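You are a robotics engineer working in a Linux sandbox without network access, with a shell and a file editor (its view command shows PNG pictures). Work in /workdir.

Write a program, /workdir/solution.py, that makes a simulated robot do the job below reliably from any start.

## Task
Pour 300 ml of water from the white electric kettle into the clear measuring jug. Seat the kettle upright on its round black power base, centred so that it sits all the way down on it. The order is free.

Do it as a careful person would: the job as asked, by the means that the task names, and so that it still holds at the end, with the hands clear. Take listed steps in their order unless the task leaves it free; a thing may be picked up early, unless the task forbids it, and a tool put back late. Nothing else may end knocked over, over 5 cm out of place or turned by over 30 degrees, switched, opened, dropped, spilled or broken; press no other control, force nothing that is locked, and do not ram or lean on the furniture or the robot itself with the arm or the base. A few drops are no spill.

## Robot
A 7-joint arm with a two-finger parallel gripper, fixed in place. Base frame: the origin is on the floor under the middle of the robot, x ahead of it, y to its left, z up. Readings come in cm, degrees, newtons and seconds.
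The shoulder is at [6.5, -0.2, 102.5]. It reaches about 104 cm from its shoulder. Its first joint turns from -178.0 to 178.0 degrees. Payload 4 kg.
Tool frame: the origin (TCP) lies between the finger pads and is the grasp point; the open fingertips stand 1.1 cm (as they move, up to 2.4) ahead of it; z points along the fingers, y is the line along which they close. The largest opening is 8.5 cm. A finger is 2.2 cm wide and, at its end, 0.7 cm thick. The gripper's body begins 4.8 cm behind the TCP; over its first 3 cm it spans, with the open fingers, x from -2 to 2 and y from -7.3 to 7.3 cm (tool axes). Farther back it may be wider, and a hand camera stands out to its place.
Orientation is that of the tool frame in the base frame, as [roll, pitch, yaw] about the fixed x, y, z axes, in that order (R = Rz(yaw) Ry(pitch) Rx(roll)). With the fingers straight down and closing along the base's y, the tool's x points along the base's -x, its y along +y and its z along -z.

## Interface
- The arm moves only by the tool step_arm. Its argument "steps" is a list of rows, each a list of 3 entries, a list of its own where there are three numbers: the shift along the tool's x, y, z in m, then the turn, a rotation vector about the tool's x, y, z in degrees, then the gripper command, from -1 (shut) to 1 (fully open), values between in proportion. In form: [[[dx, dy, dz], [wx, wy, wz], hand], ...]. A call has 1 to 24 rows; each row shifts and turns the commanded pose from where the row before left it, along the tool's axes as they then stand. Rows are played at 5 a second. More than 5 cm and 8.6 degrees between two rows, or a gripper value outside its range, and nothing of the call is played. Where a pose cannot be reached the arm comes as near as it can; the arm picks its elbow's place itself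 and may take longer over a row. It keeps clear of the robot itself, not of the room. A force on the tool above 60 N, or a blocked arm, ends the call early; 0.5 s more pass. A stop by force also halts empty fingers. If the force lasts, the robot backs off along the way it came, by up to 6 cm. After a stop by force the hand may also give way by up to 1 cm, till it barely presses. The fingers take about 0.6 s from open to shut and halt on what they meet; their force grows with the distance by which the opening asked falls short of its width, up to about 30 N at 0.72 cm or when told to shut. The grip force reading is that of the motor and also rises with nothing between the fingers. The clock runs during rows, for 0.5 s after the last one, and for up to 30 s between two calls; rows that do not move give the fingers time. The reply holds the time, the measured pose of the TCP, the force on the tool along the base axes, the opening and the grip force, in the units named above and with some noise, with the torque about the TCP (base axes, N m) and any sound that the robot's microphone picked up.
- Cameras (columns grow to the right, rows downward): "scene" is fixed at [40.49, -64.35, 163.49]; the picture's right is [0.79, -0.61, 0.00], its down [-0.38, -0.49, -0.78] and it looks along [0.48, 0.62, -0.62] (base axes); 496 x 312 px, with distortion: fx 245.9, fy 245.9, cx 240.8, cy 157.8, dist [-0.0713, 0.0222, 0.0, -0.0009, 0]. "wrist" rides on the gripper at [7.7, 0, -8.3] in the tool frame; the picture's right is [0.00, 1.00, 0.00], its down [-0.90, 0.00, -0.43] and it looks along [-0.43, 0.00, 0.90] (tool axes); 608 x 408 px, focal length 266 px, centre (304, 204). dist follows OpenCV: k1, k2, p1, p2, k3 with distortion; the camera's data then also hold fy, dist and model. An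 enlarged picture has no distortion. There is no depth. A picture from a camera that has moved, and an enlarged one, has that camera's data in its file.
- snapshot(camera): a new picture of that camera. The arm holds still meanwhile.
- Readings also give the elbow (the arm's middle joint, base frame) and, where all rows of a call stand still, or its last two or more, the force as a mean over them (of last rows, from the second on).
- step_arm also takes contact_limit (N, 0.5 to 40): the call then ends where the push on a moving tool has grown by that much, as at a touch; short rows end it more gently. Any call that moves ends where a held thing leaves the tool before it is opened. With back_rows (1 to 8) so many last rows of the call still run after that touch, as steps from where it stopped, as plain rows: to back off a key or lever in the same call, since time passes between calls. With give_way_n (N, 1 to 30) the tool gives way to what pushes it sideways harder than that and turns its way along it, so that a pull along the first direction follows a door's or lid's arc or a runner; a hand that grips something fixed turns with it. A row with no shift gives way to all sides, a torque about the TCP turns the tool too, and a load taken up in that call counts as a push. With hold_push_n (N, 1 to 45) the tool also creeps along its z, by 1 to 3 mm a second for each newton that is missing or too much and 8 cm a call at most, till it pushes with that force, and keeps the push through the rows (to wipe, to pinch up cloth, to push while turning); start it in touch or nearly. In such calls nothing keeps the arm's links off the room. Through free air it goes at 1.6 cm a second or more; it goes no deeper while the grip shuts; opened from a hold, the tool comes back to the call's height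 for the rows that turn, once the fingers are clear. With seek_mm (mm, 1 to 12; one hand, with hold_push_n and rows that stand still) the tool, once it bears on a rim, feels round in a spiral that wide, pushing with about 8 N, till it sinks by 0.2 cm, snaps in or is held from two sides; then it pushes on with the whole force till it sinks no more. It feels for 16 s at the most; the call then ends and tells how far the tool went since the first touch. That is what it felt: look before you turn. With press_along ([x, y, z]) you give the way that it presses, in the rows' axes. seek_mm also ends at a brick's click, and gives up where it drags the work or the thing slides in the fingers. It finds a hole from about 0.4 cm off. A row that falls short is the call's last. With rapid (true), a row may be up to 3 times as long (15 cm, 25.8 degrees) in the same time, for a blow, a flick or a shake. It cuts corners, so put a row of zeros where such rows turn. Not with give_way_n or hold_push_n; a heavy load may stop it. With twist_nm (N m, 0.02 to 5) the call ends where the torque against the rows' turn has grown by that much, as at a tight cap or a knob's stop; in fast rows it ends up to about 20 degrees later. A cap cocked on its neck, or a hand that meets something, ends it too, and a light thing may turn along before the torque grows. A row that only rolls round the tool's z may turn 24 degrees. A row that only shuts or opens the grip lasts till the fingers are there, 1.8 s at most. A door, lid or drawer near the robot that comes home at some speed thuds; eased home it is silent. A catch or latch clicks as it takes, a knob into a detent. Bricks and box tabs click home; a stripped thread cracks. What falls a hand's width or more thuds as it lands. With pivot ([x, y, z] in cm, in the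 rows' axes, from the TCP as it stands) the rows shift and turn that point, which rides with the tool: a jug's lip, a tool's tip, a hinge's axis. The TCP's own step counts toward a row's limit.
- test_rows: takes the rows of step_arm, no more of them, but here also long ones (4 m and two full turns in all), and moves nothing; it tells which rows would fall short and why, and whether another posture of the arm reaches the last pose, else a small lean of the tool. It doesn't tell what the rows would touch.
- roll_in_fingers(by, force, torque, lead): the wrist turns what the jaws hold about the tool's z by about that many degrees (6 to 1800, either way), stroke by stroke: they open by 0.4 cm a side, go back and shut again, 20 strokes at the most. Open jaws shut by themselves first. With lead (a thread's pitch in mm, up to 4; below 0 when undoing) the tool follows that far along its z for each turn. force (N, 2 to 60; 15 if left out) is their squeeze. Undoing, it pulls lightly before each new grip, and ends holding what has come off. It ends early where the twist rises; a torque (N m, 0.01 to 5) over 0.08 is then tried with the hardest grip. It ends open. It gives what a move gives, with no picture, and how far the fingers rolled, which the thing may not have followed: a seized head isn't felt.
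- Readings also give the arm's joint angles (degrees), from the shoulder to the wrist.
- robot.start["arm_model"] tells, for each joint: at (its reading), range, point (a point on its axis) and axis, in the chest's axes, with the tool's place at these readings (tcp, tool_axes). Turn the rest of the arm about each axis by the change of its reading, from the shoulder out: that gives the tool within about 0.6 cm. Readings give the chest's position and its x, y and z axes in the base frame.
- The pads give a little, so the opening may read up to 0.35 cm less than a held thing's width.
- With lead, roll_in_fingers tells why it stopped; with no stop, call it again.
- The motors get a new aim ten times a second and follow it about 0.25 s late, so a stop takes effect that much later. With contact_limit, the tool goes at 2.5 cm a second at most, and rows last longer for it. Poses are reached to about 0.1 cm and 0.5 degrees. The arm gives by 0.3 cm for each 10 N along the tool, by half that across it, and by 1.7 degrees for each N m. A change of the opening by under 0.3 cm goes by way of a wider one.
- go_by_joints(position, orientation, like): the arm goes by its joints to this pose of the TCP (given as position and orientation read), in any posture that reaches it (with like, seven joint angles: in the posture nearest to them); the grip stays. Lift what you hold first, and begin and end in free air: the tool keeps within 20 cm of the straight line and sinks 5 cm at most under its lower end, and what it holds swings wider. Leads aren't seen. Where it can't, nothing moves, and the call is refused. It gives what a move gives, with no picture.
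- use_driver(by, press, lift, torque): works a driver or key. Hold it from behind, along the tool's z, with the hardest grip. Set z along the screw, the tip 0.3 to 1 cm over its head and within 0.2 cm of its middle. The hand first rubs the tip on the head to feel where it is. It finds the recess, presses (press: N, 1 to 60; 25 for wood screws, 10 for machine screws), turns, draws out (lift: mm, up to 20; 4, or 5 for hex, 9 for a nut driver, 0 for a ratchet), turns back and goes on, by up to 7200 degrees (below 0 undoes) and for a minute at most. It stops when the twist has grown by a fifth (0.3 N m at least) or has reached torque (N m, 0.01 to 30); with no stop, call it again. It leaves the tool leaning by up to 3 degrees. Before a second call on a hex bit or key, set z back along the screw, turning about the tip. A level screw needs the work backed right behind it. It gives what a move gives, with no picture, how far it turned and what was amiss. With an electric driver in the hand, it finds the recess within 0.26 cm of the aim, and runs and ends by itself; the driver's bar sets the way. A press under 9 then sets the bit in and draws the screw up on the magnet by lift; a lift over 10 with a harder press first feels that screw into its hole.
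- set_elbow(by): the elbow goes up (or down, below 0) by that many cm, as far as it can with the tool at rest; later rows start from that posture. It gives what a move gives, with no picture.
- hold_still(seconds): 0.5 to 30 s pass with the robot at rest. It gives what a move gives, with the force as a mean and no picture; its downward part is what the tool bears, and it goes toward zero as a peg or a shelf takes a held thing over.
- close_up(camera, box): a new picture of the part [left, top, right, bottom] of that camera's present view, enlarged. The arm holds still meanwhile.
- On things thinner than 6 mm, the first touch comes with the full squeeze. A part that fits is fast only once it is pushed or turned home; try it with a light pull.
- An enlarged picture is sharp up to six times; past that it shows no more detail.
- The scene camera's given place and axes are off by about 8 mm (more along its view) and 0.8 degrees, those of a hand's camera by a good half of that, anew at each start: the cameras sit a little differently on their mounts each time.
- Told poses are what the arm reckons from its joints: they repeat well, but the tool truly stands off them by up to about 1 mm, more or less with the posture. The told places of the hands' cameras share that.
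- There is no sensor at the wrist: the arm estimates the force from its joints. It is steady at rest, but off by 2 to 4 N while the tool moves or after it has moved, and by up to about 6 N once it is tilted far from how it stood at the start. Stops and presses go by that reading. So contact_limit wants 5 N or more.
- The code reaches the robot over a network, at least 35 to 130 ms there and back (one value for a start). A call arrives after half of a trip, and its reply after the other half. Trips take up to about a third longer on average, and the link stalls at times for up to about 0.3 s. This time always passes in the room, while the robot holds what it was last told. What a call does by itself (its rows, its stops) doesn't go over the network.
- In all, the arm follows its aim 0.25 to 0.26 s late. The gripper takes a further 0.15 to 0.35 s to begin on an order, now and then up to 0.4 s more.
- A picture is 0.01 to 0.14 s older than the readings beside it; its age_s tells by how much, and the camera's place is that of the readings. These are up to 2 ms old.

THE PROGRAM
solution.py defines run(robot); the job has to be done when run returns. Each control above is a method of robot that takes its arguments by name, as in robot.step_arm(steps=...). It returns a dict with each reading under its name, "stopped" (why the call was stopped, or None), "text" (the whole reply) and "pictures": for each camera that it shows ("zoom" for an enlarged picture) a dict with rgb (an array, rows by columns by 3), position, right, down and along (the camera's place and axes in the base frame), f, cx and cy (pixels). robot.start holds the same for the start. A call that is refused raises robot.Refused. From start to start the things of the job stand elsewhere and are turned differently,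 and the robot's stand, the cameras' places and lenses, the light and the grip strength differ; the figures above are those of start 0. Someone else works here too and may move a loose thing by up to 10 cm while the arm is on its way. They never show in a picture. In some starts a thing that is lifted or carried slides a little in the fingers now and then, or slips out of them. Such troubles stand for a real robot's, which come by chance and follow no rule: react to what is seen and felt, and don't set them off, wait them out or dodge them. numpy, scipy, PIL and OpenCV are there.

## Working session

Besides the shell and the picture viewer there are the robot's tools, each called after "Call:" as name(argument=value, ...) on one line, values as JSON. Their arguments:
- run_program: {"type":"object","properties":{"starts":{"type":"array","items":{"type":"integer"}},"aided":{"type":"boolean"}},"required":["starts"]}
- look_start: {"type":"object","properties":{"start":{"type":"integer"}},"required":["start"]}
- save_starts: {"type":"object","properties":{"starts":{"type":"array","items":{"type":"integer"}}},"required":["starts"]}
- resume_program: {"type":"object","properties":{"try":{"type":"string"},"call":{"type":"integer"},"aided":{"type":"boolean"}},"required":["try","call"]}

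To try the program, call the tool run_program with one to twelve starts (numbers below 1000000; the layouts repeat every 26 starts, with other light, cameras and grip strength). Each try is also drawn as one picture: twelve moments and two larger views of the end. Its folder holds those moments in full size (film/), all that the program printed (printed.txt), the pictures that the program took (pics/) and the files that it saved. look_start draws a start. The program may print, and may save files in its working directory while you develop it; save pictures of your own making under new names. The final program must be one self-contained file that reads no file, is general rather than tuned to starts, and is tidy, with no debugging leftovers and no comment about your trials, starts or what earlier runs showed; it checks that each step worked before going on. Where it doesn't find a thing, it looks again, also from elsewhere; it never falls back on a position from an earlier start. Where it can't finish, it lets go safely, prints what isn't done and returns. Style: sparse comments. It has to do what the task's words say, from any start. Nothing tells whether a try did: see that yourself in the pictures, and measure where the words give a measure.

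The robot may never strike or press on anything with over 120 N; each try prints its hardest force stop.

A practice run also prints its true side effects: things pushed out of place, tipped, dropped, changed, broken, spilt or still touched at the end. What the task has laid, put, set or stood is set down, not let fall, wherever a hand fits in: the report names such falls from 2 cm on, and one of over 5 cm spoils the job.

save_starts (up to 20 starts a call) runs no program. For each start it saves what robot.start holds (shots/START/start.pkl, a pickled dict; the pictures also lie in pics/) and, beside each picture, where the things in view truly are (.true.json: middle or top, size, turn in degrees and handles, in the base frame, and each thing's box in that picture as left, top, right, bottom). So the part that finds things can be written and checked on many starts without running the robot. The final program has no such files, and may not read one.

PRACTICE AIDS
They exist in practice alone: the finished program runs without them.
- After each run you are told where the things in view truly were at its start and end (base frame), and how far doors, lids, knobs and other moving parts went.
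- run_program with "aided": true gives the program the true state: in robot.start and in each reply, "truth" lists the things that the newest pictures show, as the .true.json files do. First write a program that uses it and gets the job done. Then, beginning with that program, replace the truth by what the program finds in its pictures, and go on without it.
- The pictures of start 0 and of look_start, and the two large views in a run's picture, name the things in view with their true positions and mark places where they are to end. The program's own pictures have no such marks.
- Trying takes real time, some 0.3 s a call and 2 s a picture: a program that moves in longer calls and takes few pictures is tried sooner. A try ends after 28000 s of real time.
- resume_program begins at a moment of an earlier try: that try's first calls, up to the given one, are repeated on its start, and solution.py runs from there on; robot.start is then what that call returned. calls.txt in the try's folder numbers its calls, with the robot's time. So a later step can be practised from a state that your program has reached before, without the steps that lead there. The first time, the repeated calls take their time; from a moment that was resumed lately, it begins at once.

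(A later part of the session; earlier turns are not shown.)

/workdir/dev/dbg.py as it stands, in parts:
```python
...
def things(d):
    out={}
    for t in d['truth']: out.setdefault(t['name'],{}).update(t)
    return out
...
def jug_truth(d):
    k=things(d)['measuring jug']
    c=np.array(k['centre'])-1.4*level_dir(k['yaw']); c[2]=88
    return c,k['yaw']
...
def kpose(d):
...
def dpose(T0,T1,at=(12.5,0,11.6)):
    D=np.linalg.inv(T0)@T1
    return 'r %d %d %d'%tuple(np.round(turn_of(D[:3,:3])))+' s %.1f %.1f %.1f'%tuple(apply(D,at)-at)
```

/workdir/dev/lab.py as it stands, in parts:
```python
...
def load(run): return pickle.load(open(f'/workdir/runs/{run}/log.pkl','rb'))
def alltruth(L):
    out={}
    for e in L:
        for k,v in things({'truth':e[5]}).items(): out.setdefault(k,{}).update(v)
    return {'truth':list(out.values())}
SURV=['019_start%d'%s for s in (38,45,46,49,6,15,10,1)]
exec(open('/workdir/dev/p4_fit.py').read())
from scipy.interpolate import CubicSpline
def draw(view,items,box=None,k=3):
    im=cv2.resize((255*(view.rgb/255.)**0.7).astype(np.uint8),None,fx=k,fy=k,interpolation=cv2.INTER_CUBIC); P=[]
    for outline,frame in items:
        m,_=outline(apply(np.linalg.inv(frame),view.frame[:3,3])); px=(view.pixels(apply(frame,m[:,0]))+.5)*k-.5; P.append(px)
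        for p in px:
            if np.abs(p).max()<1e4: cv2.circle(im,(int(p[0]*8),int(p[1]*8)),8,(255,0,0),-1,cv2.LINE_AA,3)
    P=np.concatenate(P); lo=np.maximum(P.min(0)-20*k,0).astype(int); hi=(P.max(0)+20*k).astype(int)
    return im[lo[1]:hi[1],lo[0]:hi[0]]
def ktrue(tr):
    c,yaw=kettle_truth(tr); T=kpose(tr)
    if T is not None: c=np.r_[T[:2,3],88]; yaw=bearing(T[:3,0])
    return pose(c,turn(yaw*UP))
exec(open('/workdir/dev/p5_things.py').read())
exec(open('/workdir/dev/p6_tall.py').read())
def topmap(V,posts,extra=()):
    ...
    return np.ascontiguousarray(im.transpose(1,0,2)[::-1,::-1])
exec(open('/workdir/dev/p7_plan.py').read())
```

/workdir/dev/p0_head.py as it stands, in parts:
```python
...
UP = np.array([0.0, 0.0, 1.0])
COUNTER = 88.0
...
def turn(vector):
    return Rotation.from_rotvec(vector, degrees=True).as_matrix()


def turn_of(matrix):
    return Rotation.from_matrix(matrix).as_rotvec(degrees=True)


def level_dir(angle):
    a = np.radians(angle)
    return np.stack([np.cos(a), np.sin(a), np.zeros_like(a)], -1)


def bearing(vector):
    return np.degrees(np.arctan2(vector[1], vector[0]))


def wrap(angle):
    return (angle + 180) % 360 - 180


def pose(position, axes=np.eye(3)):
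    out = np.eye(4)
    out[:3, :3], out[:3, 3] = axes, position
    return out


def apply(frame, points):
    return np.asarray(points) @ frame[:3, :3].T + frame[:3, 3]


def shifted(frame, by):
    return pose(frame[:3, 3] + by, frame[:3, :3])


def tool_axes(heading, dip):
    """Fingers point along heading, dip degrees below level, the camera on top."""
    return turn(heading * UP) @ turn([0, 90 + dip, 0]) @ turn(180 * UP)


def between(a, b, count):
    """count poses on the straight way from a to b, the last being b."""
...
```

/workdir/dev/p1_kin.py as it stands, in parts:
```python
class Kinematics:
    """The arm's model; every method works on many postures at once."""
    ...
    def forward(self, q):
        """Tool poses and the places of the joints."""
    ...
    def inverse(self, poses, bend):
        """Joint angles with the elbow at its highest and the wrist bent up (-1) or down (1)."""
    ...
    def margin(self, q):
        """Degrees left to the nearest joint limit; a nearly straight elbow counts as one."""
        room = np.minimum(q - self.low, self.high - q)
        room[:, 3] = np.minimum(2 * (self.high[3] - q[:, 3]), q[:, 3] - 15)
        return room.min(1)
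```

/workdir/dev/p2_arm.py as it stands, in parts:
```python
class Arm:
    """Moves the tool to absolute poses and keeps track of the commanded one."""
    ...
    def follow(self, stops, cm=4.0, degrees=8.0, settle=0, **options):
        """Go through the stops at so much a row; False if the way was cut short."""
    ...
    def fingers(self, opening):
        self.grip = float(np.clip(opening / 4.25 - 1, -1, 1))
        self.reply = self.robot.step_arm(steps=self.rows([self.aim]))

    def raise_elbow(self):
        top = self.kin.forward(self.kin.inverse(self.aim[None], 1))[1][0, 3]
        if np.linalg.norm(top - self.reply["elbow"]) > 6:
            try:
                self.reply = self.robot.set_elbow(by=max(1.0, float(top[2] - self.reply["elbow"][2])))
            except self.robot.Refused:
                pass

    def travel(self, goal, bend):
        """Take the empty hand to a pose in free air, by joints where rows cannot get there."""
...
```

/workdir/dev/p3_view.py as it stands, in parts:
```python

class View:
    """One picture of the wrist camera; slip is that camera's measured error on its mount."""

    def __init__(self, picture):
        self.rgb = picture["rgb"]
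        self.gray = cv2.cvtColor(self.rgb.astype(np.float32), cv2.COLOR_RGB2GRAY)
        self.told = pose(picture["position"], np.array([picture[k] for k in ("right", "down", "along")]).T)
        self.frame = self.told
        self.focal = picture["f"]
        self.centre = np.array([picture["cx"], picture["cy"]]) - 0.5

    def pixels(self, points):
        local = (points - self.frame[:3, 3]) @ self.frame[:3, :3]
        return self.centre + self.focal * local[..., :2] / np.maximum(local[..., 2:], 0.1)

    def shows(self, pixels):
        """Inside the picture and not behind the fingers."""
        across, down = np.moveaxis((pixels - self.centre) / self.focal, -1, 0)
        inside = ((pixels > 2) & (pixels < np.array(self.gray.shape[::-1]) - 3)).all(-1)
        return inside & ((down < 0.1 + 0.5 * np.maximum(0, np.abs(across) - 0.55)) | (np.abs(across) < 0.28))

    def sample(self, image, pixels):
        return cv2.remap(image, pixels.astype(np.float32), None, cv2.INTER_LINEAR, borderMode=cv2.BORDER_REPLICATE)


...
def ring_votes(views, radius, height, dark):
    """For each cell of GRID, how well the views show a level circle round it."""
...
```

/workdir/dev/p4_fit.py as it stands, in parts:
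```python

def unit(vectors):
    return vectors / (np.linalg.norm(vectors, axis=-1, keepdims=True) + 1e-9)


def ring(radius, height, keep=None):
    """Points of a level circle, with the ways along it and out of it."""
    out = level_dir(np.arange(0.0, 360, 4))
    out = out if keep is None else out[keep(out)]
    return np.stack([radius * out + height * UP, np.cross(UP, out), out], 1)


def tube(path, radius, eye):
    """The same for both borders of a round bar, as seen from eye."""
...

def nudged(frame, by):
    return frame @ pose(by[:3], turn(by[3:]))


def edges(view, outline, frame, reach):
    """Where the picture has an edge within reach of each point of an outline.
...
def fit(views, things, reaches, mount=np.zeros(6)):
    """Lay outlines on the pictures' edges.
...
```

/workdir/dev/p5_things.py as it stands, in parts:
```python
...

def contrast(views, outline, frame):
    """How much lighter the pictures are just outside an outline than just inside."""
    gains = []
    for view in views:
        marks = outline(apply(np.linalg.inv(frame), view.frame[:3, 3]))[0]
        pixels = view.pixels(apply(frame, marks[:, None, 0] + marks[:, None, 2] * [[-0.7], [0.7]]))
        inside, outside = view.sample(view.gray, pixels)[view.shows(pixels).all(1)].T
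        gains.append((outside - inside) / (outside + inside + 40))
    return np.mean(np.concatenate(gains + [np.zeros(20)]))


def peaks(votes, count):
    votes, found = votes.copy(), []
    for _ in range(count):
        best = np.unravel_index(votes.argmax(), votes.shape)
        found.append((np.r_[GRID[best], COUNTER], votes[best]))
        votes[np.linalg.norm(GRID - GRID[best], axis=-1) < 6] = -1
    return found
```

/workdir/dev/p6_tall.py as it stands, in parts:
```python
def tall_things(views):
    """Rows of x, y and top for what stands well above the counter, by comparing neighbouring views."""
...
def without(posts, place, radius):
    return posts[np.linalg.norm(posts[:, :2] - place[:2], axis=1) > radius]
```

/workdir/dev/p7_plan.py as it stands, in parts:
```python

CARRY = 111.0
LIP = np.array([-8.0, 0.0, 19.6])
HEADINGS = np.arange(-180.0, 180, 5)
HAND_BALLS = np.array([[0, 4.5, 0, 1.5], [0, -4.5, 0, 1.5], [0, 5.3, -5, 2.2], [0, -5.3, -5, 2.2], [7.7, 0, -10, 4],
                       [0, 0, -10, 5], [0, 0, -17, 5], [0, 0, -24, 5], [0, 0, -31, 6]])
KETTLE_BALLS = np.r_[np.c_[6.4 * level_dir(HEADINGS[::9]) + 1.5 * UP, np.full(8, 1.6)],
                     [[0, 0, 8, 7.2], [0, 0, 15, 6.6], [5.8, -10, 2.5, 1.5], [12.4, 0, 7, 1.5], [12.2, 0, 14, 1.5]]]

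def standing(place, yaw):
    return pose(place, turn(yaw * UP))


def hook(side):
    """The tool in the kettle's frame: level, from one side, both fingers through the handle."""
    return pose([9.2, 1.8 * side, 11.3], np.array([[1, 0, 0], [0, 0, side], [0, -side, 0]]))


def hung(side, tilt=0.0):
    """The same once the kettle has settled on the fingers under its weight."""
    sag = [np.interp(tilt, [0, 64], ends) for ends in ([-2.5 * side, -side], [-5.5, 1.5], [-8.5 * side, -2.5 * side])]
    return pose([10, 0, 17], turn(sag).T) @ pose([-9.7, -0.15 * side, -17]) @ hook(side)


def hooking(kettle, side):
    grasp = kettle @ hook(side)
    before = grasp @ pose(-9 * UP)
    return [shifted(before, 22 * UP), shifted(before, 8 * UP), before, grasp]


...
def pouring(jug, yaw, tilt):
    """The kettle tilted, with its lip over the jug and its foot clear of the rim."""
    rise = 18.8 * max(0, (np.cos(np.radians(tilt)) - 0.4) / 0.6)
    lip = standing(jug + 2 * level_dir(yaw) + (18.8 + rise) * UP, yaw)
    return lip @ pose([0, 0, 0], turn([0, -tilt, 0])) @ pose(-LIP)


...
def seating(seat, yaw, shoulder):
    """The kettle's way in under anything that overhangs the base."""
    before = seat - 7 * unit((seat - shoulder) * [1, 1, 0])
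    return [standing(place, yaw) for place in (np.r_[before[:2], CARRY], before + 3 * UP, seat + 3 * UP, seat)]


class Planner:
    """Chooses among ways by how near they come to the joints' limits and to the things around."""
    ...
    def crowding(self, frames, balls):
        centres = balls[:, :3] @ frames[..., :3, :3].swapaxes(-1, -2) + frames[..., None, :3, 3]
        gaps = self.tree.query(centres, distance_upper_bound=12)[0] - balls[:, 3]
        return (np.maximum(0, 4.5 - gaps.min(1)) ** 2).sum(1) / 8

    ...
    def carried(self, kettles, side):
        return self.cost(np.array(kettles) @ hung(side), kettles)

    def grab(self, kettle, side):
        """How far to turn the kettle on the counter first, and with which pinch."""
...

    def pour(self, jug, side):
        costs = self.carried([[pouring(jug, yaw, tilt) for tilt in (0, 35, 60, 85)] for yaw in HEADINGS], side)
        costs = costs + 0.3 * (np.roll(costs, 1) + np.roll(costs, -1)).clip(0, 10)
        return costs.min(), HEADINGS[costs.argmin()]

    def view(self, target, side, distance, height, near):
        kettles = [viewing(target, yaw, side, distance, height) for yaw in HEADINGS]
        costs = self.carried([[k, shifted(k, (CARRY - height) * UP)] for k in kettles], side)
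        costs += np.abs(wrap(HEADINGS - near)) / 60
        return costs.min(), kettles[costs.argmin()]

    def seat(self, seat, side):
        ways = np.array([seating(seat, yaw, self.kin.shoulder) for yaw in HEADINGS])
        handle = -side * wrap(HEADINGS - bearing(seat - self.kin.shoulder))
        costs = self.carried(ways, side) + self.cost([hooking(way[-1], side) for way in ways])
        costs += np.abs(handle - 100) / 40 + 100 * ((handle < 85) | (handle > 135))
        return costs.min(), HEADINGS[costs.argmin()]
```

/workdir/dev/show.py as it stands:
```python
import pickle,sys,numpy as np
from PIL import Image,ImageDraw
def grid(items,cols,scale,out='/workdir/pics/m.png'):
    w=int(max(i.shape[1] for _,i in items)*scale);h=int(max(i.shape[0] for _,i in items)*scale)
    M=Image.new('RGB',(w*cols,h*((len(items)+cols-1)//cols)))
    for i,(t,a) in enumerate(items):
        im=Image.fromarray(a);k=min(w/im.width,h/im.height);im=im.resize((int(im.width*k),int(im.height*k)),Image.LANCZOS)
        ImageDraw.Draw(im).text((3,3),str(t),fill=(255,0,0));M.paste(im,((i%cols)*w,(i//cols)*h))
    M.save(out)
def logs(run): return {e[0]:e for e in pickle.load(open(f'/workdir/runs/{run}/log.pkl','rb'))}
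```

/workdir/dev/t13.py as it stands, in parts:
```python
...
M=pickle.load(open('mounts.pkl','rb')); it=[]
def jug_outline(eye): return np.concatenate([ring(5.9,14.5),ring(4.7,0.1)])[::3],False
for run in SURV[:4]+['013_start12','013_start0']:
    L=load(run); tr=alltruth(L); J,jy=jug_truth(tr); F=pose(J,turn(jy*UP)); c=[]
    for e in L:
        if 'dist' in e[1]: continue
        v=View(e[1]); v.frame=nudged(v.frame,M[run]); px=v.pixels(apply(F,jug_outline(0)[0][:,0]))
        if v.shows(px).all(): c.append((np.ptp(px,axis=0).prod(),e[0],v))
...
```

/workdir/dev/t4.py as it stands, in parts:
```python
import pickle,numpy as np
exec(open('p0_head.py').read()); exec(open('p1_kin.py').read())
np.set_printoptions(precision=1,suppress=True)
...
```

```bash
cd /workdir/dev; python3 - <<'E'
s=open('p3_view.py').read()
a=s.index('class View'); b=s.index('    def pixels')
s=s[:a]+'''class View:
    """One picture; mount is the camera's measured shift and turn from where it is said to be."""

    def __init__(self, picture, wrist=True, mount=np.zeros(6)):
        self.wrist = wrist
        self.focal = picture["f"]
        self.centre = np.array([picture["cx"], picture["cy"]]) - 0.5
        self.lens = np.c_[self.focal * np.eye(3, 2), np.r_[self.centre, 1]]
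        self.distortion = np.array(picture.get("dist", np.zeros(5)), float)
        self.rgb = picture["rgb"]
        if self.distortion.any():
            self.rgb = cv2.undistort(self.rgb, self.lens, self.distortion)
        self.gray = cv2.cvtColor(self.rgb.astype(np.float32), cv2.COLOR_RGB2GRAY)
        axes = turn(turn_of(np.array([picture[name] for name in ("right", "down", "along")]).T))
        self.frame = nudged(pose(picture["position"], axes), mount)

'''+s[b:]
s=s.replace('''        return inside & ((down < 0.1 + 0.5 * np.maximum(0, np.abs(across) - 0.55)) | (np.abs(across) < 0.28))
''','''        free = (down < 0.1 + 0.5 * np.maximum(0, np.abs(across) - 0.55)) | (np.abs(across) < 0.28)
        return inside & free if self.wrist else inside

    def box(self, points):
        """The part of the camera's own, distorted picture that holds the points."""
        local = apply(np.linalg.inv(self.frame), points)
        pixels = cv2.projectPoints(local, np.zeros(3), np.zeros(3), self.lens, self.distortion)[0][:, 0]
        size = np.array(self.gray.shape[::-1])
        low = np.clip(pixels.min(0), 0, size - 40)
        return [int(x) for x in np.r_[low, np.clip(pixels.max(0), low + 40, size)]]
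''')
open('p3_view.py','w').write(s)
s=open('p4_fit.py').read()
s=s.replace('''def nudged(frame, by):
    return frame @ pose(by[:3], turn(by[3:]))


''','').replace('''def unit(vectors):
    return vectors / (np.linalg.norm(vectors, axis=-1, keepdims=True) + 1e-9)


''','')
open('p4_fit.py','w').write(s)
s=open('p0_head.py').read()
s=s.replace('''def tool_axes(''','''def nudged(frame, by):
    return frame @ pose(by[:3], turn(by[3:]))


def tool_axes(''').replace('''def level_dir(''','''def unit(vectors):
    return vectors / (np.linalg.norm(vectors, axis=-1, keepdims=True) + 1e-9)


def level_dir(''')
open('p0_head.py','w').write(s)
s=open('p5_things.py').read()
s=s.replace('''def contrast(''','''def jug_outline(eye):
    sides = tube(np.linspace(0.8, 13, 30)[:, None] * UP, np.linspace(4.8, 5.8, 30)[:, None], eye * [1, 1, 0] + 7 * UP)
    return np.concatenate([ring(5.9, 14.5), ring(4.7, 0.1), sides]), False


def contrast(''')
open('p5_things.py','w').write(s)
E
sed -i 's/v.told/v.frame0/g' t7.py
cat > t16.py <<'E'
exec(open('lab.py').read())
it=[]
for s in range(40):
    d=pickle.load(open(f'/workdir/shots/{s}/start.pkl','rb')); T=[]
    for f in ('scene','wrist'): T+=json.load(open(f'/workdir/shots/{s}/pics/000_{f}.true.json'))['things']
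    tr={'truth':T}
    try: K=ktrue(tr); J=pose(jug_truth(tr)[0]); B=pose(np.array(things(tr)['kettle base']['top'])-1.7*UP)
    except Exception as e: print(s,'no truth'); continue
    v=View(d['pictures']['scene'],False); t=time.time(); f0=v.frame
    shifts=np.array([[0,0,0,a,b,0] for a in np.arange(-2.8,2.9,.4) for b in np.arange(-2.8,2.9,.4)]); sc=[]
    for m in shifts:
        v.frame=nudged(f0,m); sc.append(contrast([v],kettle_outline,K)+.5*contrast([v],base_outline,B))
    v.frame=nudged(f0,shifts[np.argmax(sc)]); z=np.zeros(6)
    _,sh,m=fit([v],[(kettle_outline,K,z),(base_outline,B,z),(jug_outline,J,z)],(1.2,.8,.6),np.array([.8,.8,1.5,.8,.8,.8]))
    f1=v.frame; (J1,),s1,_=fit([v],[(jug_outline,J,[1,1,0,0,0,0])],(.8,.6))
    print(s,shifts[np.argmax(sc)][3:5],'%.2f'%max(sc),np.array(sh),m,(J1-J)[:2,3],'%.1fs'%(time.time()-t))
    it.append((s,draw(v,[(jug_outline,J)],k=4)))
it=[(t,cv2.resize(a,None,fx=170/max(a.shape),fy=170/max(a.shape),interpolation=cv2.INTER_AREA)) for t,a in it]
grid(it,8,1)
E
python3 t16.py
```

```text
0 [0.8 0.4] 0.63 [0.92 0.99 0.75] [-0.38 -0.71  1.41 -0.62 -0.22  0.15] [-0.02  0.04] 0.2s
1 [-0.  -0.4] 0.55 [0.72 0.92 0.85] [-0.1   0.47 -0.19  0.55  0.2  -0.13] [0.05 0.08] 0.2s
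2 [ 0.4 -1.2] 0.59 [0.87 0.88 0.87] [-0.67 -0.13 -0.25 -0.05  0.72  0.85] [0.02 0.04] 0.2s
3 [-0.4 -0.4] 0.63 [0.9  0.97 0.81] [-0.34  0.01  0.83  0.26 -0.   -0.98] [0.04 0.17] 0.2s
4 [-0.8 -0.4] 0.55 [0.61 0.97 0.71] [ 0.25  1.1  -0.39  0.99 -0.12 -0.09] [0.   0.06] 0.2s
5 [-1.2 -0.4] 0.47 [0.69 0.92 0.73] [ 0.47  0.99  0.97  0.67 -0.49 -0.52] [-0.02  0.06] 0.2s
6 [-0.4 -0.4] 0.69 [0.93 0.82 0.73] [ 0.29 -0.11  0.33 -0.15 -0.12  0.08] [-0.09  0.22] 0.2s
7 [-0.4  1.2] 0.44 [0.89 0.96 0.82] [ 0.79 -1.83  0.83 -0.89 -0.38 -0.65] [-0.02 -0.18] 0.2s
8 [ 0.4 -0. ] 0.40 [0.81 0.98 0.86] [ 1.15 -0.66  1.65 -0.7  -0.32  0.24] [0.01 0.01] 0.2s
9 [-0.4  0.4] 0.49 [0.66 0.84 0.84] [ 0.31  0.36 -1.33  0.04  0.08  0.66] [0.08 0.06] 0.2s
10 [ 0.8 -0.4] 0.55 [0.76 0.99 0.77] [-0.09 -0.23  0.71 -0.7  -0.08  0.31] [ 0.07 -0.02] 0.2s
11 [-0. -0.] 0.58 [0.82 0.98 0.81] [ 1.05  1.31  1.03  0.7  -0.88  0.56] [-0.08  0.03] 0.2s
12 [-0. -0.] 0.49 [0.93 0.65 0.74] [ 0.88 -0.83  1.67 -0.25 -0.36 -0.34] [0.01 0.05] 0.2s
13 [ 0.4 -0. ] 0.70 [0.94 0.98 0.81] [-1.11 -0.92  0.76 -0.62  0.55 -0.05] [0.05 0.07] 0.2s
14 [-0. -0.] 0.60 [0.86 0.9  0.75] [-0.1  -0.12  0.26 -0.08 -0.26 -0.26] [0.02 0.11] 0.2s
15 [1.6 0.8] 0.61 [0.88 0.8  0.81] [-1.42 -0.25  1.46 -0.64  0.33  0.61] [-0.02 -0.02] 0.2s
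16 [-0.   0.4] 0.70 [0.95 0.99 0.85] [ 1.89  1.08 -0.67  0.15 -0.9  -0.64] [0.   0.04] 0.2s
17 [1.2 0.4] 0.53 [0.72 0.91 0.89] [ 0.03  0.37  1.8  -0.39 -0.36  0.76] [0.09 0.05] 0.2s
18 [ 0.4 -0. ] 0.59 [0.79 0.98 0.78] [ 0.33  0.28  0.03 -0.09 -0.15  0.2 ] [0.03 0.12] 0.2s
19 [-0.  -1.2] 0.58 [0.83 0.71 0.73] [-0.59  0.31  0.66  0.38  0.23  0.1 ] [-0.02  0.02] 0.2s
20 [-0.4 -0. ] 0.54 [0.89 0.72 0.8 ] [ 0.93 -0.2   0.23 -0.37 -0.55 -0.05] [ 0.22 -0.01] 0.2s
21 [-0.8 -0.4] 0.58 [0.68 0.98 0.83] [ 0.59  1.07  0.56  0.58 -0.35  0.  ] [-0.02  0.04] 0.2s
22 [-0.4  0.8] 0.63 [0.94 0.93 0.78] [ 0.5  -0.04 -0.19  0.14 -0.36 -0.4 ] [0.03 0.17] 0.2s
23 [0.4 1.2] 0.62 [0.87 0.99 0.79] [ 0.4  -0.66 -0.46 -0.43 -0.26 -0.48] [-0.14 -0.09] 0.2s
24 [-0.  -0.4] 0.57 [0.82 0.9  0.84] [ 0.42  0.84  0.22  0.46  0.04 -0.22] [0.03 0.06] 0.2s
25 [-0.8 -0.4] 0.59 [0.86 0.97 0.82] [-0.36  1.2   1.66  0.4  -0.27  0.22] [0.05 0.12] 0.2s
26 [-0.  -0.4] 0.70 [0.92 0.96 0.81] [ 0.96 -1.27  0.92 -0.87 -0.12  0.12] [-0.    0.07] 0.2s
27 [0.8 0.4] 0.56 [0.84 0.94 0.78] [ 0.48  0.41  1.05 -0.32 -0.31  0.62] [0.05 0.01] 0.2s
28 [-0.8  0.8] 0.56 [0.91 0.94 0.71] [ 0.48 -0.73  1.05 -0.65 -0.25 -0.18] [-0.02  0.01] 0.2s
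29 [-0.   0.8] 0.49 [0.91 0.95 0.85] [ 1.19 -0.15  1.85 -0.83 -0.81 -1.24] [0.16 0.38] 0.2s
30 [-0.4  0.4] 0.65 [0.86 0.97 0.74] [-0.21  0.12  2.1   0.19  0.18  0.45] [0.03 0.04] 0.2s
31 [-0.4 -0. ] 0.58 [0.96 0.98 0.86] [ 1.02 -0.29 -2.63 -0.06 -1.23  0.36] [-0.05  0.05] 0.2s
32 [ 0.8 -0.8] 0.61 [0.86 0.87 0.66] [-0.06 -0.77  0.61 -0.76 -0.25  0.25] [-0.05  0.05] 0.2s
33 [-1.2 -0. ] 0.51 [0.81 0.97 0.75] [ 0.75  0.82  0.21  0.86 -0.33 -0.37] [-0.15  0.09] 0.2s
34 [ 0.8 -0.4] 0.45 [0.76 0.92 0.86] [-0.53  0.3  -0.66  0.04  0.59 -0.11] [0.04 0.03] 0.2s
35 [ 0.4 -0. ] 0.56 [0.78 0.92 0.88] [-0.21 -0.19 -0.17 -0.31  0.02  0.1 ] [-0.01  0.03] 0.2s
36 [ 0.4 -0. ] 0.69 [0.94 0.87 0.66] [ 0.47  0.66  1.04  0.13 -0.31  0.12] [-0.01  0.08] 0.2s
37 [ 0.4 -0. ] 0.42 [0.85 0.97 0.82] [ 0.37  0.05  0.84  0.18 -0.52 -0.68] [0.   0.12] 0.2s
38 [-0.4 -0.4] 0.63 [0.93 0.48 0.8 ] [ 1.81 -0.96  1.33 -0.3  -1.05  0.93] [0.   0.02] 0.2s
39 [-0.4  0.4] 0.66 [0.82 0.99 0.78] [-0.42  0.62  0.13  0.29  0.38  0.05] [0.06 0.11] 0.2s
```

View /workdir/pics/m.png

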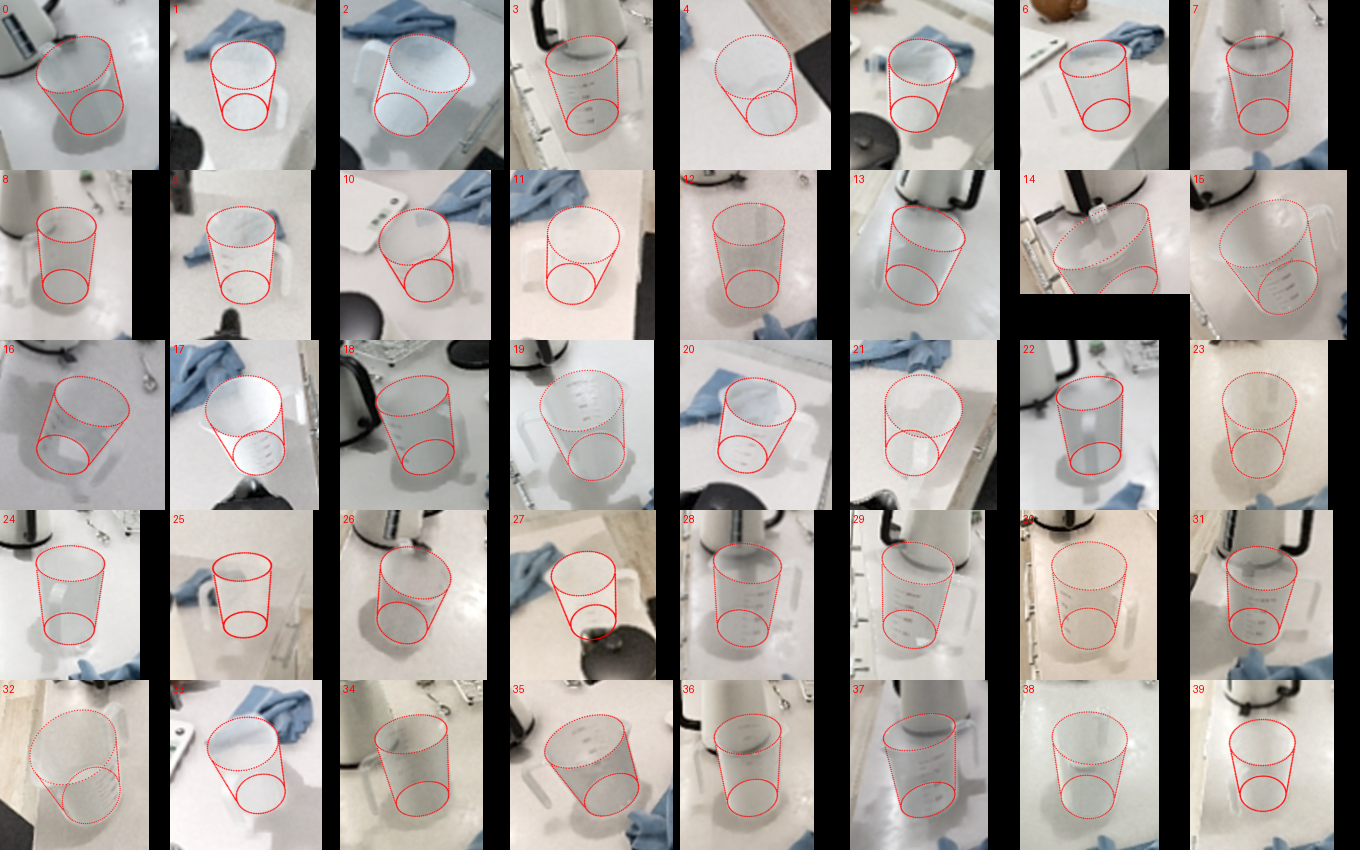

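```bash
cd /workdir/dev; python3 - <<'E'
s=open('p7_plan.py').read()
a=s.index('    def pour('); b=s.index('    def view(')
s=s[:a]+'''    def hiding(self, kettles, side, target, eye):
        """How much of the kettle, the hand and the arm stands between the eye and the target."""
        tools = kettles @ hung(side)
        joints = self.kin.forward(self.kin.inverse(tools, -1))[1]
        links = np.linspace(joints[:, [1, 3]], joints[:, [3, 5]], 5, axis=1).reshape(len(tools), -1, 3)
        offsets = np.concatenate([placed(kettles, KETTLE_BALLS), placed(tools, HAND_BALLS), links], 1) - target
        radii = np.r_[KETTLE_BALLS[:, 3], HAND_BALLS[:, 3], np.full(10, 7)]
        gaps = np.linalg.norm(np.cross(offsets, unit(eye - target)), axis=-1) - radii
        return np.maximum(0, 7 - gaps.min(1)) ** 2 / 4

    def pour(self, jug, side, eye):
        ways = np.array([[pouring(jug, yaw, tilt) for tilt in (0, 35, 60, 85)] for yaw in HEADINGS])
        costs = self.carried(ways, side) + sum(self.hiding(ways[:, i], side, jug + 3 * UP, eye) for i in (2, 3))
        costs += 0.3 * (np.roll(costs, 1) + np.roll(costs, -1)).clip(0, 10)
        return costs.min(), HEADINGS[costs.argmin()]

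'''+s[b:]
s=s.replace('''        centres = balls[:, :3] @ frames[..., :3, :3].swapaxes(-1, -2) + frames[..., None, :3, 3]
        gaps = self.tree.query(centres, distance_upper_bound=12)[0] - balls[:, 3]
''','''        gaps = self.tree.query(placed(frames, balls), distance_upper_bound=12)[0] - balls[:, 3]
''')
s=s.replace('''def standing(''','''def placed(frames, balls):
    return balls[:, :3] @ frames[..., :3, :3].swapaxes(-1, -2) + frames[..., None, :3, 3]


def standing(''')
open('p7_plan.py','w').write(s)
s=open('p2_arm.py').read()
s+='''
    def swing(self, goal):
        """Take the level hand to a pose by circling the shoulder, with room left for the elbow."""
        reach = [tool[:3, 3] - self.kin.shoulder for tool in (self.aim, goal)]
        ends = [(bearing(r), np.hypot(*r[:2]), r[2], wrap(bearing(tool[:3, 2]) - bearing(r)))
                for r, tool in zip(reach, (self.aim, goal))]
        way = []
        for around, radius, height, aside in np.linspace(*ends, 12)[1:-1]:
            along, across = self.kin.hand * level_dir(aside)[:2]
            radius = max(radius, along + np.sqrt(max(0, 29 ** 2 - across ** 2)))
            way.append(pose(self.kin.shoulder + radius * level_dir(around) + height * UP,
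                            turn((around + aside - bearing(goal[:3, 2])) * UP) @ goal[:3, :3]))
        return self.follow(way + [goal], cm=2.5, degrees=5)
'''
open('p2_arm.py','w').write(s)
E
cat > t17.py <<'E'
exec(open('lab.py').read())
kin=Kinematics(pickle.load(open('/workdir/shots/0/start.pkl','rb')))
C=pickle.load(open('posts2.pkl','rb'))
for run in SURV:
    L=load(run); tr=alltruth(L)
    T=ktrue(tr); B=np.array(things(tr)['kettle base']['top']); J,_=jug_truth(tr)
    posts=without(without(without(without(C[run],apply(T,[3,0,0]),13),B,14),J,11),kin.shoulder,22)
    P=Planner(kin,posts,J)
    for side in (1,-1):
        g=P.grab(T,side); s=P.seat(B,side); v=P.view(B,side,30,111,s[1]); ps=[P.pour(J,side,np.array(e)) for e in ((40,-64,148),(22,-49,163),(6,-50,148),(5,49,163),(22,50,147),(40,64,163))]
        print(run[4:],side,'grab %.1f %d | seat %.1f %d | view %.1f %d | pour'%(g[0],g[1],s[0],s[1],v[0],bearing(v[1][:3,0])),' '.join('%.0f:%d'%p for p in ps))
E
python3 t17.py
```

```text
start38 1 grab 2.4 -95 | seat 1.1 -125 | view 0.0 -125 | pour 10:-60 31:-65 4:-35 1:-70 1:-70 1:-70
start38 -1 grab 2.3 95 | seat 9.7 100 | view 0.0 100 | pour 1:70 1:70 1:70 12:25 13:25 25:65
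start45 1 grab 12.2 100 | seat 0.9 -125 | view 0.0 -125 | pour 20:-55 34:-70 29:-95 1:-95 1:-95 1:-95
start45 -1 grab 3.8 -170 | seat 5.6 95 | view 0.2 105 | pour 1:60 1:60 1:60 8:20 8:15 17:55
start46 1 grab 6.4 75 | seat 7.5 -120 | view 0.0 -119 | pour 14:-60 31:-80 7:-35 1:-80 1:-80 1:-80
start46 -1 grab 2.5 -80 | seat 4.3 100 | view 0.1 105 | pour 1:70 1:70 1:70 10:20 9:20 21:65
start49 1 grab 1.7 -50 | seat 0.8 -165 | view 0.0 -165 | pour 5:150 17:145 11:145 1:-110 1:-110 1:-110
start49 -1 grab 8.5 165 | seat 11.0 65 | view 0.0 65 | pour 1:35 1:35 1:35 7:30 1:20 1:0
start6 1 grab 8.9 105 | seat 0.8 -160 | view 0.0 -160 | pour 2:-130 25:-140 37:-85 5:-105 2:-130 2:-130
start6 -1 grab 4.1 -160 | seat 3.7 95 | view 0.0 95 | pour 2:30 2:30 2:30 13:15 4:5 6:-5
start15 1 grab 8.5 130 | seat 6.5 -120 | view 0.2 -109 | pour 18:-50 34:-65 26:-95 2:-90 2:-90 2:-90
start15 -1 grab 3.4 -135 | seat 19.0 100 | view 0.4 125 | pour 2:65 2:65 2:65 12:25 18:70 19:55
start10 1 grab 12.7 -150 | seat 17.5 -65 | view 0.2 -50 | pour 4:-55 10:-5 1:-30 1:-50 1:-50 1:-50
start10 -1 grab 2.1 -65 | seat 25.9 155 | view 0.1 155 | pour 1:95 1:95 1:95 30:85 33:70 36:60
start1 1 grab 15.3 -105 | seat 1.9 -115 | view 0.1 -109 | pour 11:-50 33:-70 12:-35 2:-75 2:-75 2:-75
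start1 -1 grab 2.3 -20 | seat 22.6 105 | view 0.4 85 | pour 2:80 2:80 2:80 33:70 24:75 26:55
```

```bash
cd /workdir/dev; cat > t18.py <<'E'
exec(open('lab.py').read())
kin=Kinematics(pickle.load(open('/workdir/shots/0/start.pkl','rb')))
C=pickle.load(open('posts2.pkl','rb')); M=pickle.load(open('mounts.pkl','rb')); it=[]
for run in ('019_start10','019_start15','019_start1','019_start46'):
    L=load(run); tr=alltruth(L); V=[View(e[1],True,M[run]) for e in L[2:]]
    T=ktrue(tr); B=np.array(things(tr)['kettle base']['top']); J,jy=jug_truth(tr)
    posts=without(without(without(without(C[run],apply(T,[3,0,0]),13),B,14),J,11),kin.shoulder,22)
    P=Planner(kin,posts,J); k=2
    im=cv2.resize(topmap(V,posts),None,fx=k,fy=k); H,W=im.shape[:2]; s=1.5/CELL*k
    f=lambda p:(int(W-(p[1]+80)*s),int(H-(p[0]-5)*s))
    for r in (5.9,9.5): cv2.circle(im,f(J),int(r*s),(0,0,0),1)
    cv2.line(im,f(J),f(J+10*level_dir(jy)),(0,0,0),3)
    for side,c in ((1,(255,128,0)),(-1,(255,0,255))):
        cost,yaw=P.seat(B,side); way=np.array(seating(B,yaw,kin.shoulder))
        print(run,side,round(cost,1),yaw,'hand gaps',(P.tree.query(placed(way@hung(side),HAND_BALLS))[0]-HAND_BALLS[:,3]).min(0).round(),'kettle',(P.tree.query(placed(way,KETTLE_BALLS))[0]-KETTLE_BALLS[:,3]).min().round(),'margin',kin.margin(kin.inverse(way@hung(side),-1)).round())
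        for p,r in zip(placed(way[-1]@hung(side),HAND_BALLS),HAND_BALLS[:,3]): cv2.circle(im,f(p),int(r*s),c,1)
    x,y=f(B); it.append((run,np.pad(im,((200,0),(0,0),(0,0)))[y+200-110:y+200+380,x-260:x+260]))
grid(it,2,1)
E
python3 t18.py
```

```text
019_start10 1 17.5 -65.0 hand gaps [4. 3. 5. 5. 1. 6. 7. 3. 0.] kettle 2.0 margin [47. 47. 55. 53.]
019_start10 -1 25.9 155.0 hand gaps [ 9.  8. 12. 11.  3.  5. -1. -4. -5.] kettle 4.0 margin [56. 39. 45. 43.]
019_start15 1 6.5 -120.0 hand gaps [16. 16. 12. 12.  1.  5.  3.  3.  4.] kettle 7.0 margin [29.  8. 30. 27.]
019_start15 -1 19.0 100.0 hand gaps [ 7.  5.  6.  5. -3.  2.  4. 10.  9.] kettle 2.0 margin [41. 22. 36. 32.]
019_start1 1 1.9 -115.0 hand gaps [15. 16. 14. 15.  3.  8.  4.  2.  3.] kettle 6.0 margin [44. 25. 34. 31.]
019_start1 -1 22.6 105.0 hand gaps [ 7.  5.  5.  3. -3. -0.  2.  8.  8.] kettle 1.0 margin [48. 33. 42. 38.]
019_start46 1 7.5 -120.0 hand gaps [5. 5. 7. 7. 7. 8. 8. 4. 1.] kettle 3.0 margin [65. 45. 53. 50.]
019_start46 -1 4.3 100.0 hand gaps [ 5.  5.  6.  7.  3.  8. 10.  5.  2.] kettle 2.0 margin [57. 52. 61. 58.]
```

View /workdir/pics/m.png

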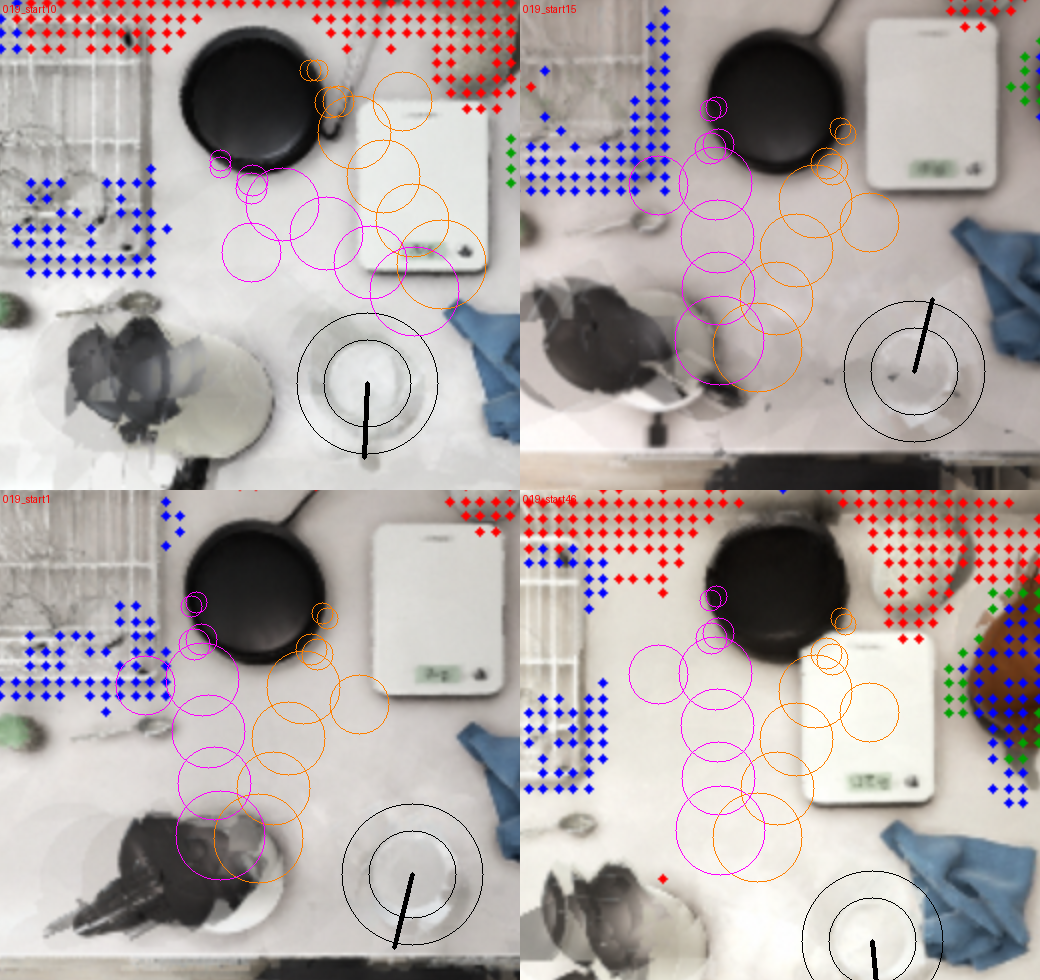

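```bash
cd /workdir/dev; python3 - <<'E'
s=open('p7_plan.py').read()
s=s.replace("CARRY = 111.0","CARRY = 108.0")
s=s.replace("    return [shifted(before, 22 * UP), shifted(before, 8 * UP), before, grasp]",
"    above = shifted(before, 21 * UP) @ pose([0, 0, 0], turn([-30 * side, 0, 0]))\n    return [above, between(above, before, 2)[0], before, grasp]")
s=s.replace("[0, 0, -10, 5], [0, 0, -17, 5], [0, 0, -24, 5], [0, 0, -31, 6]])","[0, 0, -10, 4.5], [0, 0, -17, 4.5], [0, 0, -24, 4.5], [0, 0, -31, 5.5]])")
a=s.index('    def pour('); b=s.index('    def view(')
s=s[:a]+'''    def pour(self, jug, side):
        costs = self.carried([[pouring(jug, yaw, tilt) for tilt in (0, 35, 60, 85)] for yaw in HEADINGS], side)
        costs += 0.3 * (np.roll(costs, 1) + np.roll(costs, -1)).clip(0, 10)
        return costs.min(), HEADINGS[costs.argmin()]

    def aside(self, kettle, side, jug, eye):
        """The least shift of the kettle that lets the eye see into the jug."""
        shifts = np.mgrid[-24:25:6, -24:25:6, 0:13:6].reshape(3, -1).T
        ways = np.array([between(kettle, shifted(kettle, shift), 3) for shift in shifts])
        costs = self.carried(ways, side) + self.hiding(ways[:, -1], side, jug + 3 * UP, eye)
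        return shifts[np.argmin(costs + np.linalg.norm(shifts, axis=1) / 15)]

'''+s[b:]
open('p7_plan.py','w').write(s)
E
cat > p8_job.py <<'E'


SURVEY = [(b, 25, 64) for b in (55, 35, 15, -5, -25, -45)] + [(b, 38, 42) for b in (-35, -15, 5, 25, 45)]
FIXED = np.zeros(6)


class Job:
    def __init__(self, robot):
        self.robot, self.arm = robot, Arm(robot)
        self.wrist_mount = self.scene_mount = FIXED
        self.kettle = self.base = self.jug = self.planner = None
        self.side = 0

    def look(self):
        return View(self.robot.snapshot(camera="wrist")["pictures"]["wrist"], True, self.wrist_mount)

    def zoom(self, radius):
        """The scene camera's enlarged picture of the jug."""
        whole = View(self.robot.start["pictures"]["scene"], False, self.scene_mount)
        box = whole.box(self.jug + np.r_[ring(radius, -1)[:, 0], ring(radius, 15)[:, 0]])
        return View(self.robot.close_up(camera="scene", box=box)["pictures"]["zoom"], False, self.scene_mount)

    def survey(self):
        views = []
        for around, radius, dip in SURVEY:
            place = self.arm.kin.shoulder * [1, 1, 0] + radius * level_dir(around) + 133 * UP
            self.arm.travel(pose(place, tool_axes(around, dip)), 1)
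            views.append(self.look())
        lid = peaks(ring_votes(views, 5.9, 107.7, True), 1)[0][0]
        base = peaks(ring_votes(views, 8.95, 89.7, True), 1)[0][0]
        votes = ring_votes(views, 5.9, 102.5, False) + cv2.dilate(ring_votes(views, 4.7, 88.2, False), np.ones((3, 3)))
        jug = next(place for place, _ in peaks(votes, 12) if np.linalg.norm(place - [lid, base], axis=1).min() > 12)
        kettle = max((standing(lid, yaw) for yaw in HEADINGS), key=lambda frame: contrast(views, handle_outline, frame))
        things = [(kettle_outline, kettle, [1, 1, 0, 0, 0, 5]), (base_outline, pose(base), [1, 1, 0.2, 2, 2, 0])]
        (self.kettle, self.base), shares, shift = fit(views, things, (1.5, 0.8, 0.4, 0.3), np.repeat([0.3, 0.25], 3))
        self.wrist_mount = self.wrist_mount + shift
        self.jug = fit(views, [(jug_outline, pose(jug), [1, 1, 0, 0, 0, 0])], (0.8, 0.4))[0][0][:3, 3]
        self.posts = tall_things(views)
        for place, radius in ((apply(self.kettle, [3, 0, 0]), 13), (base, 14), (jug, 11), (self.arm.kin.shoulder, 22)):
            self.posts = without(self.posts, place, radius)
        self.planner = Planner(self.arm.kin, self.posts, self.jug)
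        return shares

    def align_scene_camera(self):
        view = View(self.robot.start["pictures"]["scene"], False)
        told = view.frame

        def match(mount):
            view.frame = nudged(told, mount)
            return contrast([view], kettle_outline, self.kettle) + contrast([view], base_outline, self.base) / 2

        coarse = max((np.r_[0, 0, 0, a, b, 0] for a, b in np.mgrid[-3:3:16j, -3:3:16j].reshape(2, -1).T), key=match)
        view.frame = nudged(told, coarse)
        things = [(kettle_outline, self.kettle), (base_outline, self.base), (jug_outline, pose(self.jug))]
        self.scene_mount = coarse + fit([view], [thing + (FIXED,) for thing in things], (1.2, 0.8, 0.6), np.full(6, 0.8))[2]

    def see_kettle(self, spread=(1, 1, 0, 0, 0, 6)):
        (kettle,), (share,), _ = fit([self.look()], [(kettle_outline, self.kettle, spread)], (2, 1.2, 0.6, 0.3))
        if share > 0.5:
            self.kettle = kettle
        return share

    def turn_kettle(self, angle, pinch):
        arm = self.arm
        arm.grip = 0.5
        arm.travel(shifted(self.kettle @ pinch, 14 * UP), 1)
        self.see_kettle()
        arm.follow([shifted(self.kettle @ pinch, 6 * UP)], settle=1)
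        self.see_kettle()
        arm.follow([shifted(self.kettle @ pinch, 4 * UP), self.kettle @ pinch], cm=1.2, contact_limit=10)
        arm.fingers(0)
        way = [self.kettle @ standing([0, 0, 0], a) for a in np.linspace(0, angle, int(abs(angle) / 4) + 2)[1:]]
        arm.follow([kettle @ pinch for kettle in way], settle=1)
        self.kettle = way[-1]
        arm.fingers(6)
        arm.follow([shifted(arm.aim, 14 * UP)], cm=2.5)
        self.see_kettle()

    def hook_kettle(self, side):
        arm = self.arm
        arm.grip = 0.2
        arm.travel(hooking(self.kettle, side)[0], -1)
        self.see_kettle()
        arm.follow(hooking(self.kettle, side)[1:3], cm=3, degrees=5)
        arm.raise_elbow()
        self.see_kettle()
        arm.follow(hooking(self.kettle, side)[2:], cm=1.5, contact_limit=8)
        arm.fingers(8.5)
        self.side = side
        arm.follow([shifted(arm.aim, 2 * UP), shifted(self.kettle, 4 * UP) @ hung(side)], cm=0.8, degrees=2)

    def hold(self, kettle, tilt=0.0):
        return kettle @ hung(self.side, tilt)
E
cat > e12.py <<'E'

def run(robot):
    J=Job(robot); A=J.arm; log=[]; TR={}
    def rec(tag,r):
        for p in r['pictures'].values(): log.append((tag,p,A.reply['position'],A.reply['orientation'],A.reply['joint angles'],r.get('truth'),A.reply['width']))
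        return r
    snap,close=robot.snapshot,robot.close_up; tag=['start']; rec('start',robot.start)
    class R:
        def __getattr__(s,k): return getattr(robot,k)
        def snapshot(s,**k): return rec(tag[0],snap(**k))
        def close_up(s,**k): return rec(tag[0],close(**k))
    J.robot=R()
    def K():
        r=robot.hold_still(seconds=0.5); A.reply=r; T=kpose(r)
        if T is None: snap(camera='scene'); T=kpose(robot.hold_still(seconds=0.5))
        return T
    def err(t,E):
        T=K(); q=A.joints(); qa=A.kin.inverse(A.aim[None],1 if q[5]>0 else -1)
        print(t,dpose(E,T,(0,0,0)) if T is not None else None,'m%d/%d'%(A.kin.margin(q[None])[0],A.kin.margin(qa)[0]),A.reply['t'])
    try:
        tag[0]='survey'; sh=J.survey(); J.align_scene_camera(); P=J.planner
        seat=apply(J.base,[0,0,1.7])
        o=[(P.grab(J.kettle,s),P.pour(J.jug,s),P.seat(seat,s),s) for s in (1,-1)]
        g,p,s,side=min(o,key=lambda x:x[0][0]+x[1][0]+x[2][0])
        print('side',side,'turn',g[1],'costs %.0f %.0f %.0f'%(g[0],p[0],s[0]))
        if g[1]:
            tag[0]='turn'; E=J.kettle@standing([0,0,0],g[1]); J.turn_kettle(g[1],g[2]); err('turned',E); err(' seen',J.kettle)
            if K()[2,2]<.99: return
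        tag[0]='hook'; J.hook_kettle(side); err('lifted',shifted(J.kettle,4*UP)); tag[0]='held'; J.look()
        A.follow([J.hold(shifted(J.kettle,(CARRY-COUNTER)*UP))],cm=2.5)
        yaw=p[1]; A.swing(J.hold(shifted(pouring(J.jug,yaw,0),2*UP))); A.raise_elbow()
        eye=np.array(robot.start['pictures']['scene']['position'])
        off=P.aside(pouring(J.jug,yaw,60),side,J.jug,eye); print('aside',off)
        def tilt(a,b): A.follow([J.hold(pouring(J.jug,yaw,t),t) for t in np.linspace(a,b,int(abs(b-a)/3)+2)[1:]],cm=3)
        tilt(0,56); now=56
        for t in (56,68,73,77,80,82):
            if t>56:
                tilt(now,t); robot.hold_still(seconds=2.5)
                if t==77: err('pour',pouring(J.jug,yaw,t))
                now=t-12; tilt(t,now)
            if off.any(): A.follow([shifted(A.aim,off)],cm=2.5)
            tag[0]='t%d'%t; J.zoom(7.5)
            if off.any(): A.follow([shifted(A.aim,-off)],cm=2.5)
        tilt(now,0); tag[0]='wide'; J.zoom(18)
        v=P.view(seat,side,30,CARRY,s[1])[1]; A.swing(J.hold(v)); A.raise_elbow(); tag[0]='base'; J.look()
        way=seating(seat,s[1],A.kin.shoulder); A.swing(J.hold(way[0])); A.follow([J.hold(k) for k in way[1:3]],cm=1.5); err('over',way[2]); tag[0]='over'; J.look()
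        A.follow([J.hold(shifted(way[3],-.6*UP))],cm=.4); err('down',way[3])
        A.fingers(5); J.kettle=way[3]; h=hooking(J.kettle,side); A.follow([h[3],h[2]],cm=1.2,degrees=3); tag[0]='seated'; J.look(); err('seated',way[3])
        A.follow(h[1::-1]); J.look(); tag[0]='jug'; b=bearing(J.jug-A.kin.shoulder)
        for d,z,dip in ((0,34,75),(9,30,50)):
            A.travel(pose(J.jug+z*UP-d*level_dir(b),tool_axes(b,dip)),1); w=J.look(); J.robot.close_up(camera='wrist',box=w.box(J.jug+np.r_[ring(7,-1)[:,0],ring(7,15)[:,0]]))
    finally:
        pickle.dump(log,open('log.pkl','wb')); pickle.dump({k:getattr(J,k) for k in ('wrist_mount','scene_mount','jug','base','side')},open('job.pkl','wb'))
E
cat > mk.sh <<'E'
#!/bin/sh
cd /workdir/dev; cat p0_head.py p1_kin.py p2_arm.py p3_view.py p4_fit.py p5_things.py p6_tall.py p7_plan.py p8_job.py "$@" > ../solution.py; python3 -m py_compile ../solution.py
E
chmod +x mk.sh; ./mk.sh dbg.py e12.py; python3 - <<'E'
exec(open('/workdir/dev/lab.py').read())
for s in (1,-1): print([ (h[:3,3].round(1),h[:3,2].round(2),round(np.linalg.det(h),2)) for h in hooking(np.eye(4),s)[::3]], hung(s)[:3,3], dpose(np.eye(4),hook(s)@np.linalg.inv(hung(s)),(10,0,17)))
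E
```

```text
[(array([ 9.2, -7.2, 32.3]), array([ 0.  ,  0.87, -0.5 ]), np.float64(1.0)), (array([ 9.2,  1.8, 11.3]), array([0., 1., 0.]), np.float64(1.0))] [ 8.71  1.76 11.46] r -2 -5 -9 s -0.3 0.2 0.0
[(array([ 9.2,  7.2, 32.3]), array([ 0.  , -0.87, -0.5 ]), np.float64(1.0)), (array([ 9.2, -1.8, 11.3]), array([ 0., -1.,  0.]), np.float64(1.0))] [ 8.71 -1.76 11.46] r 2 -5 9 s -0.3 -0.2 0.0
```

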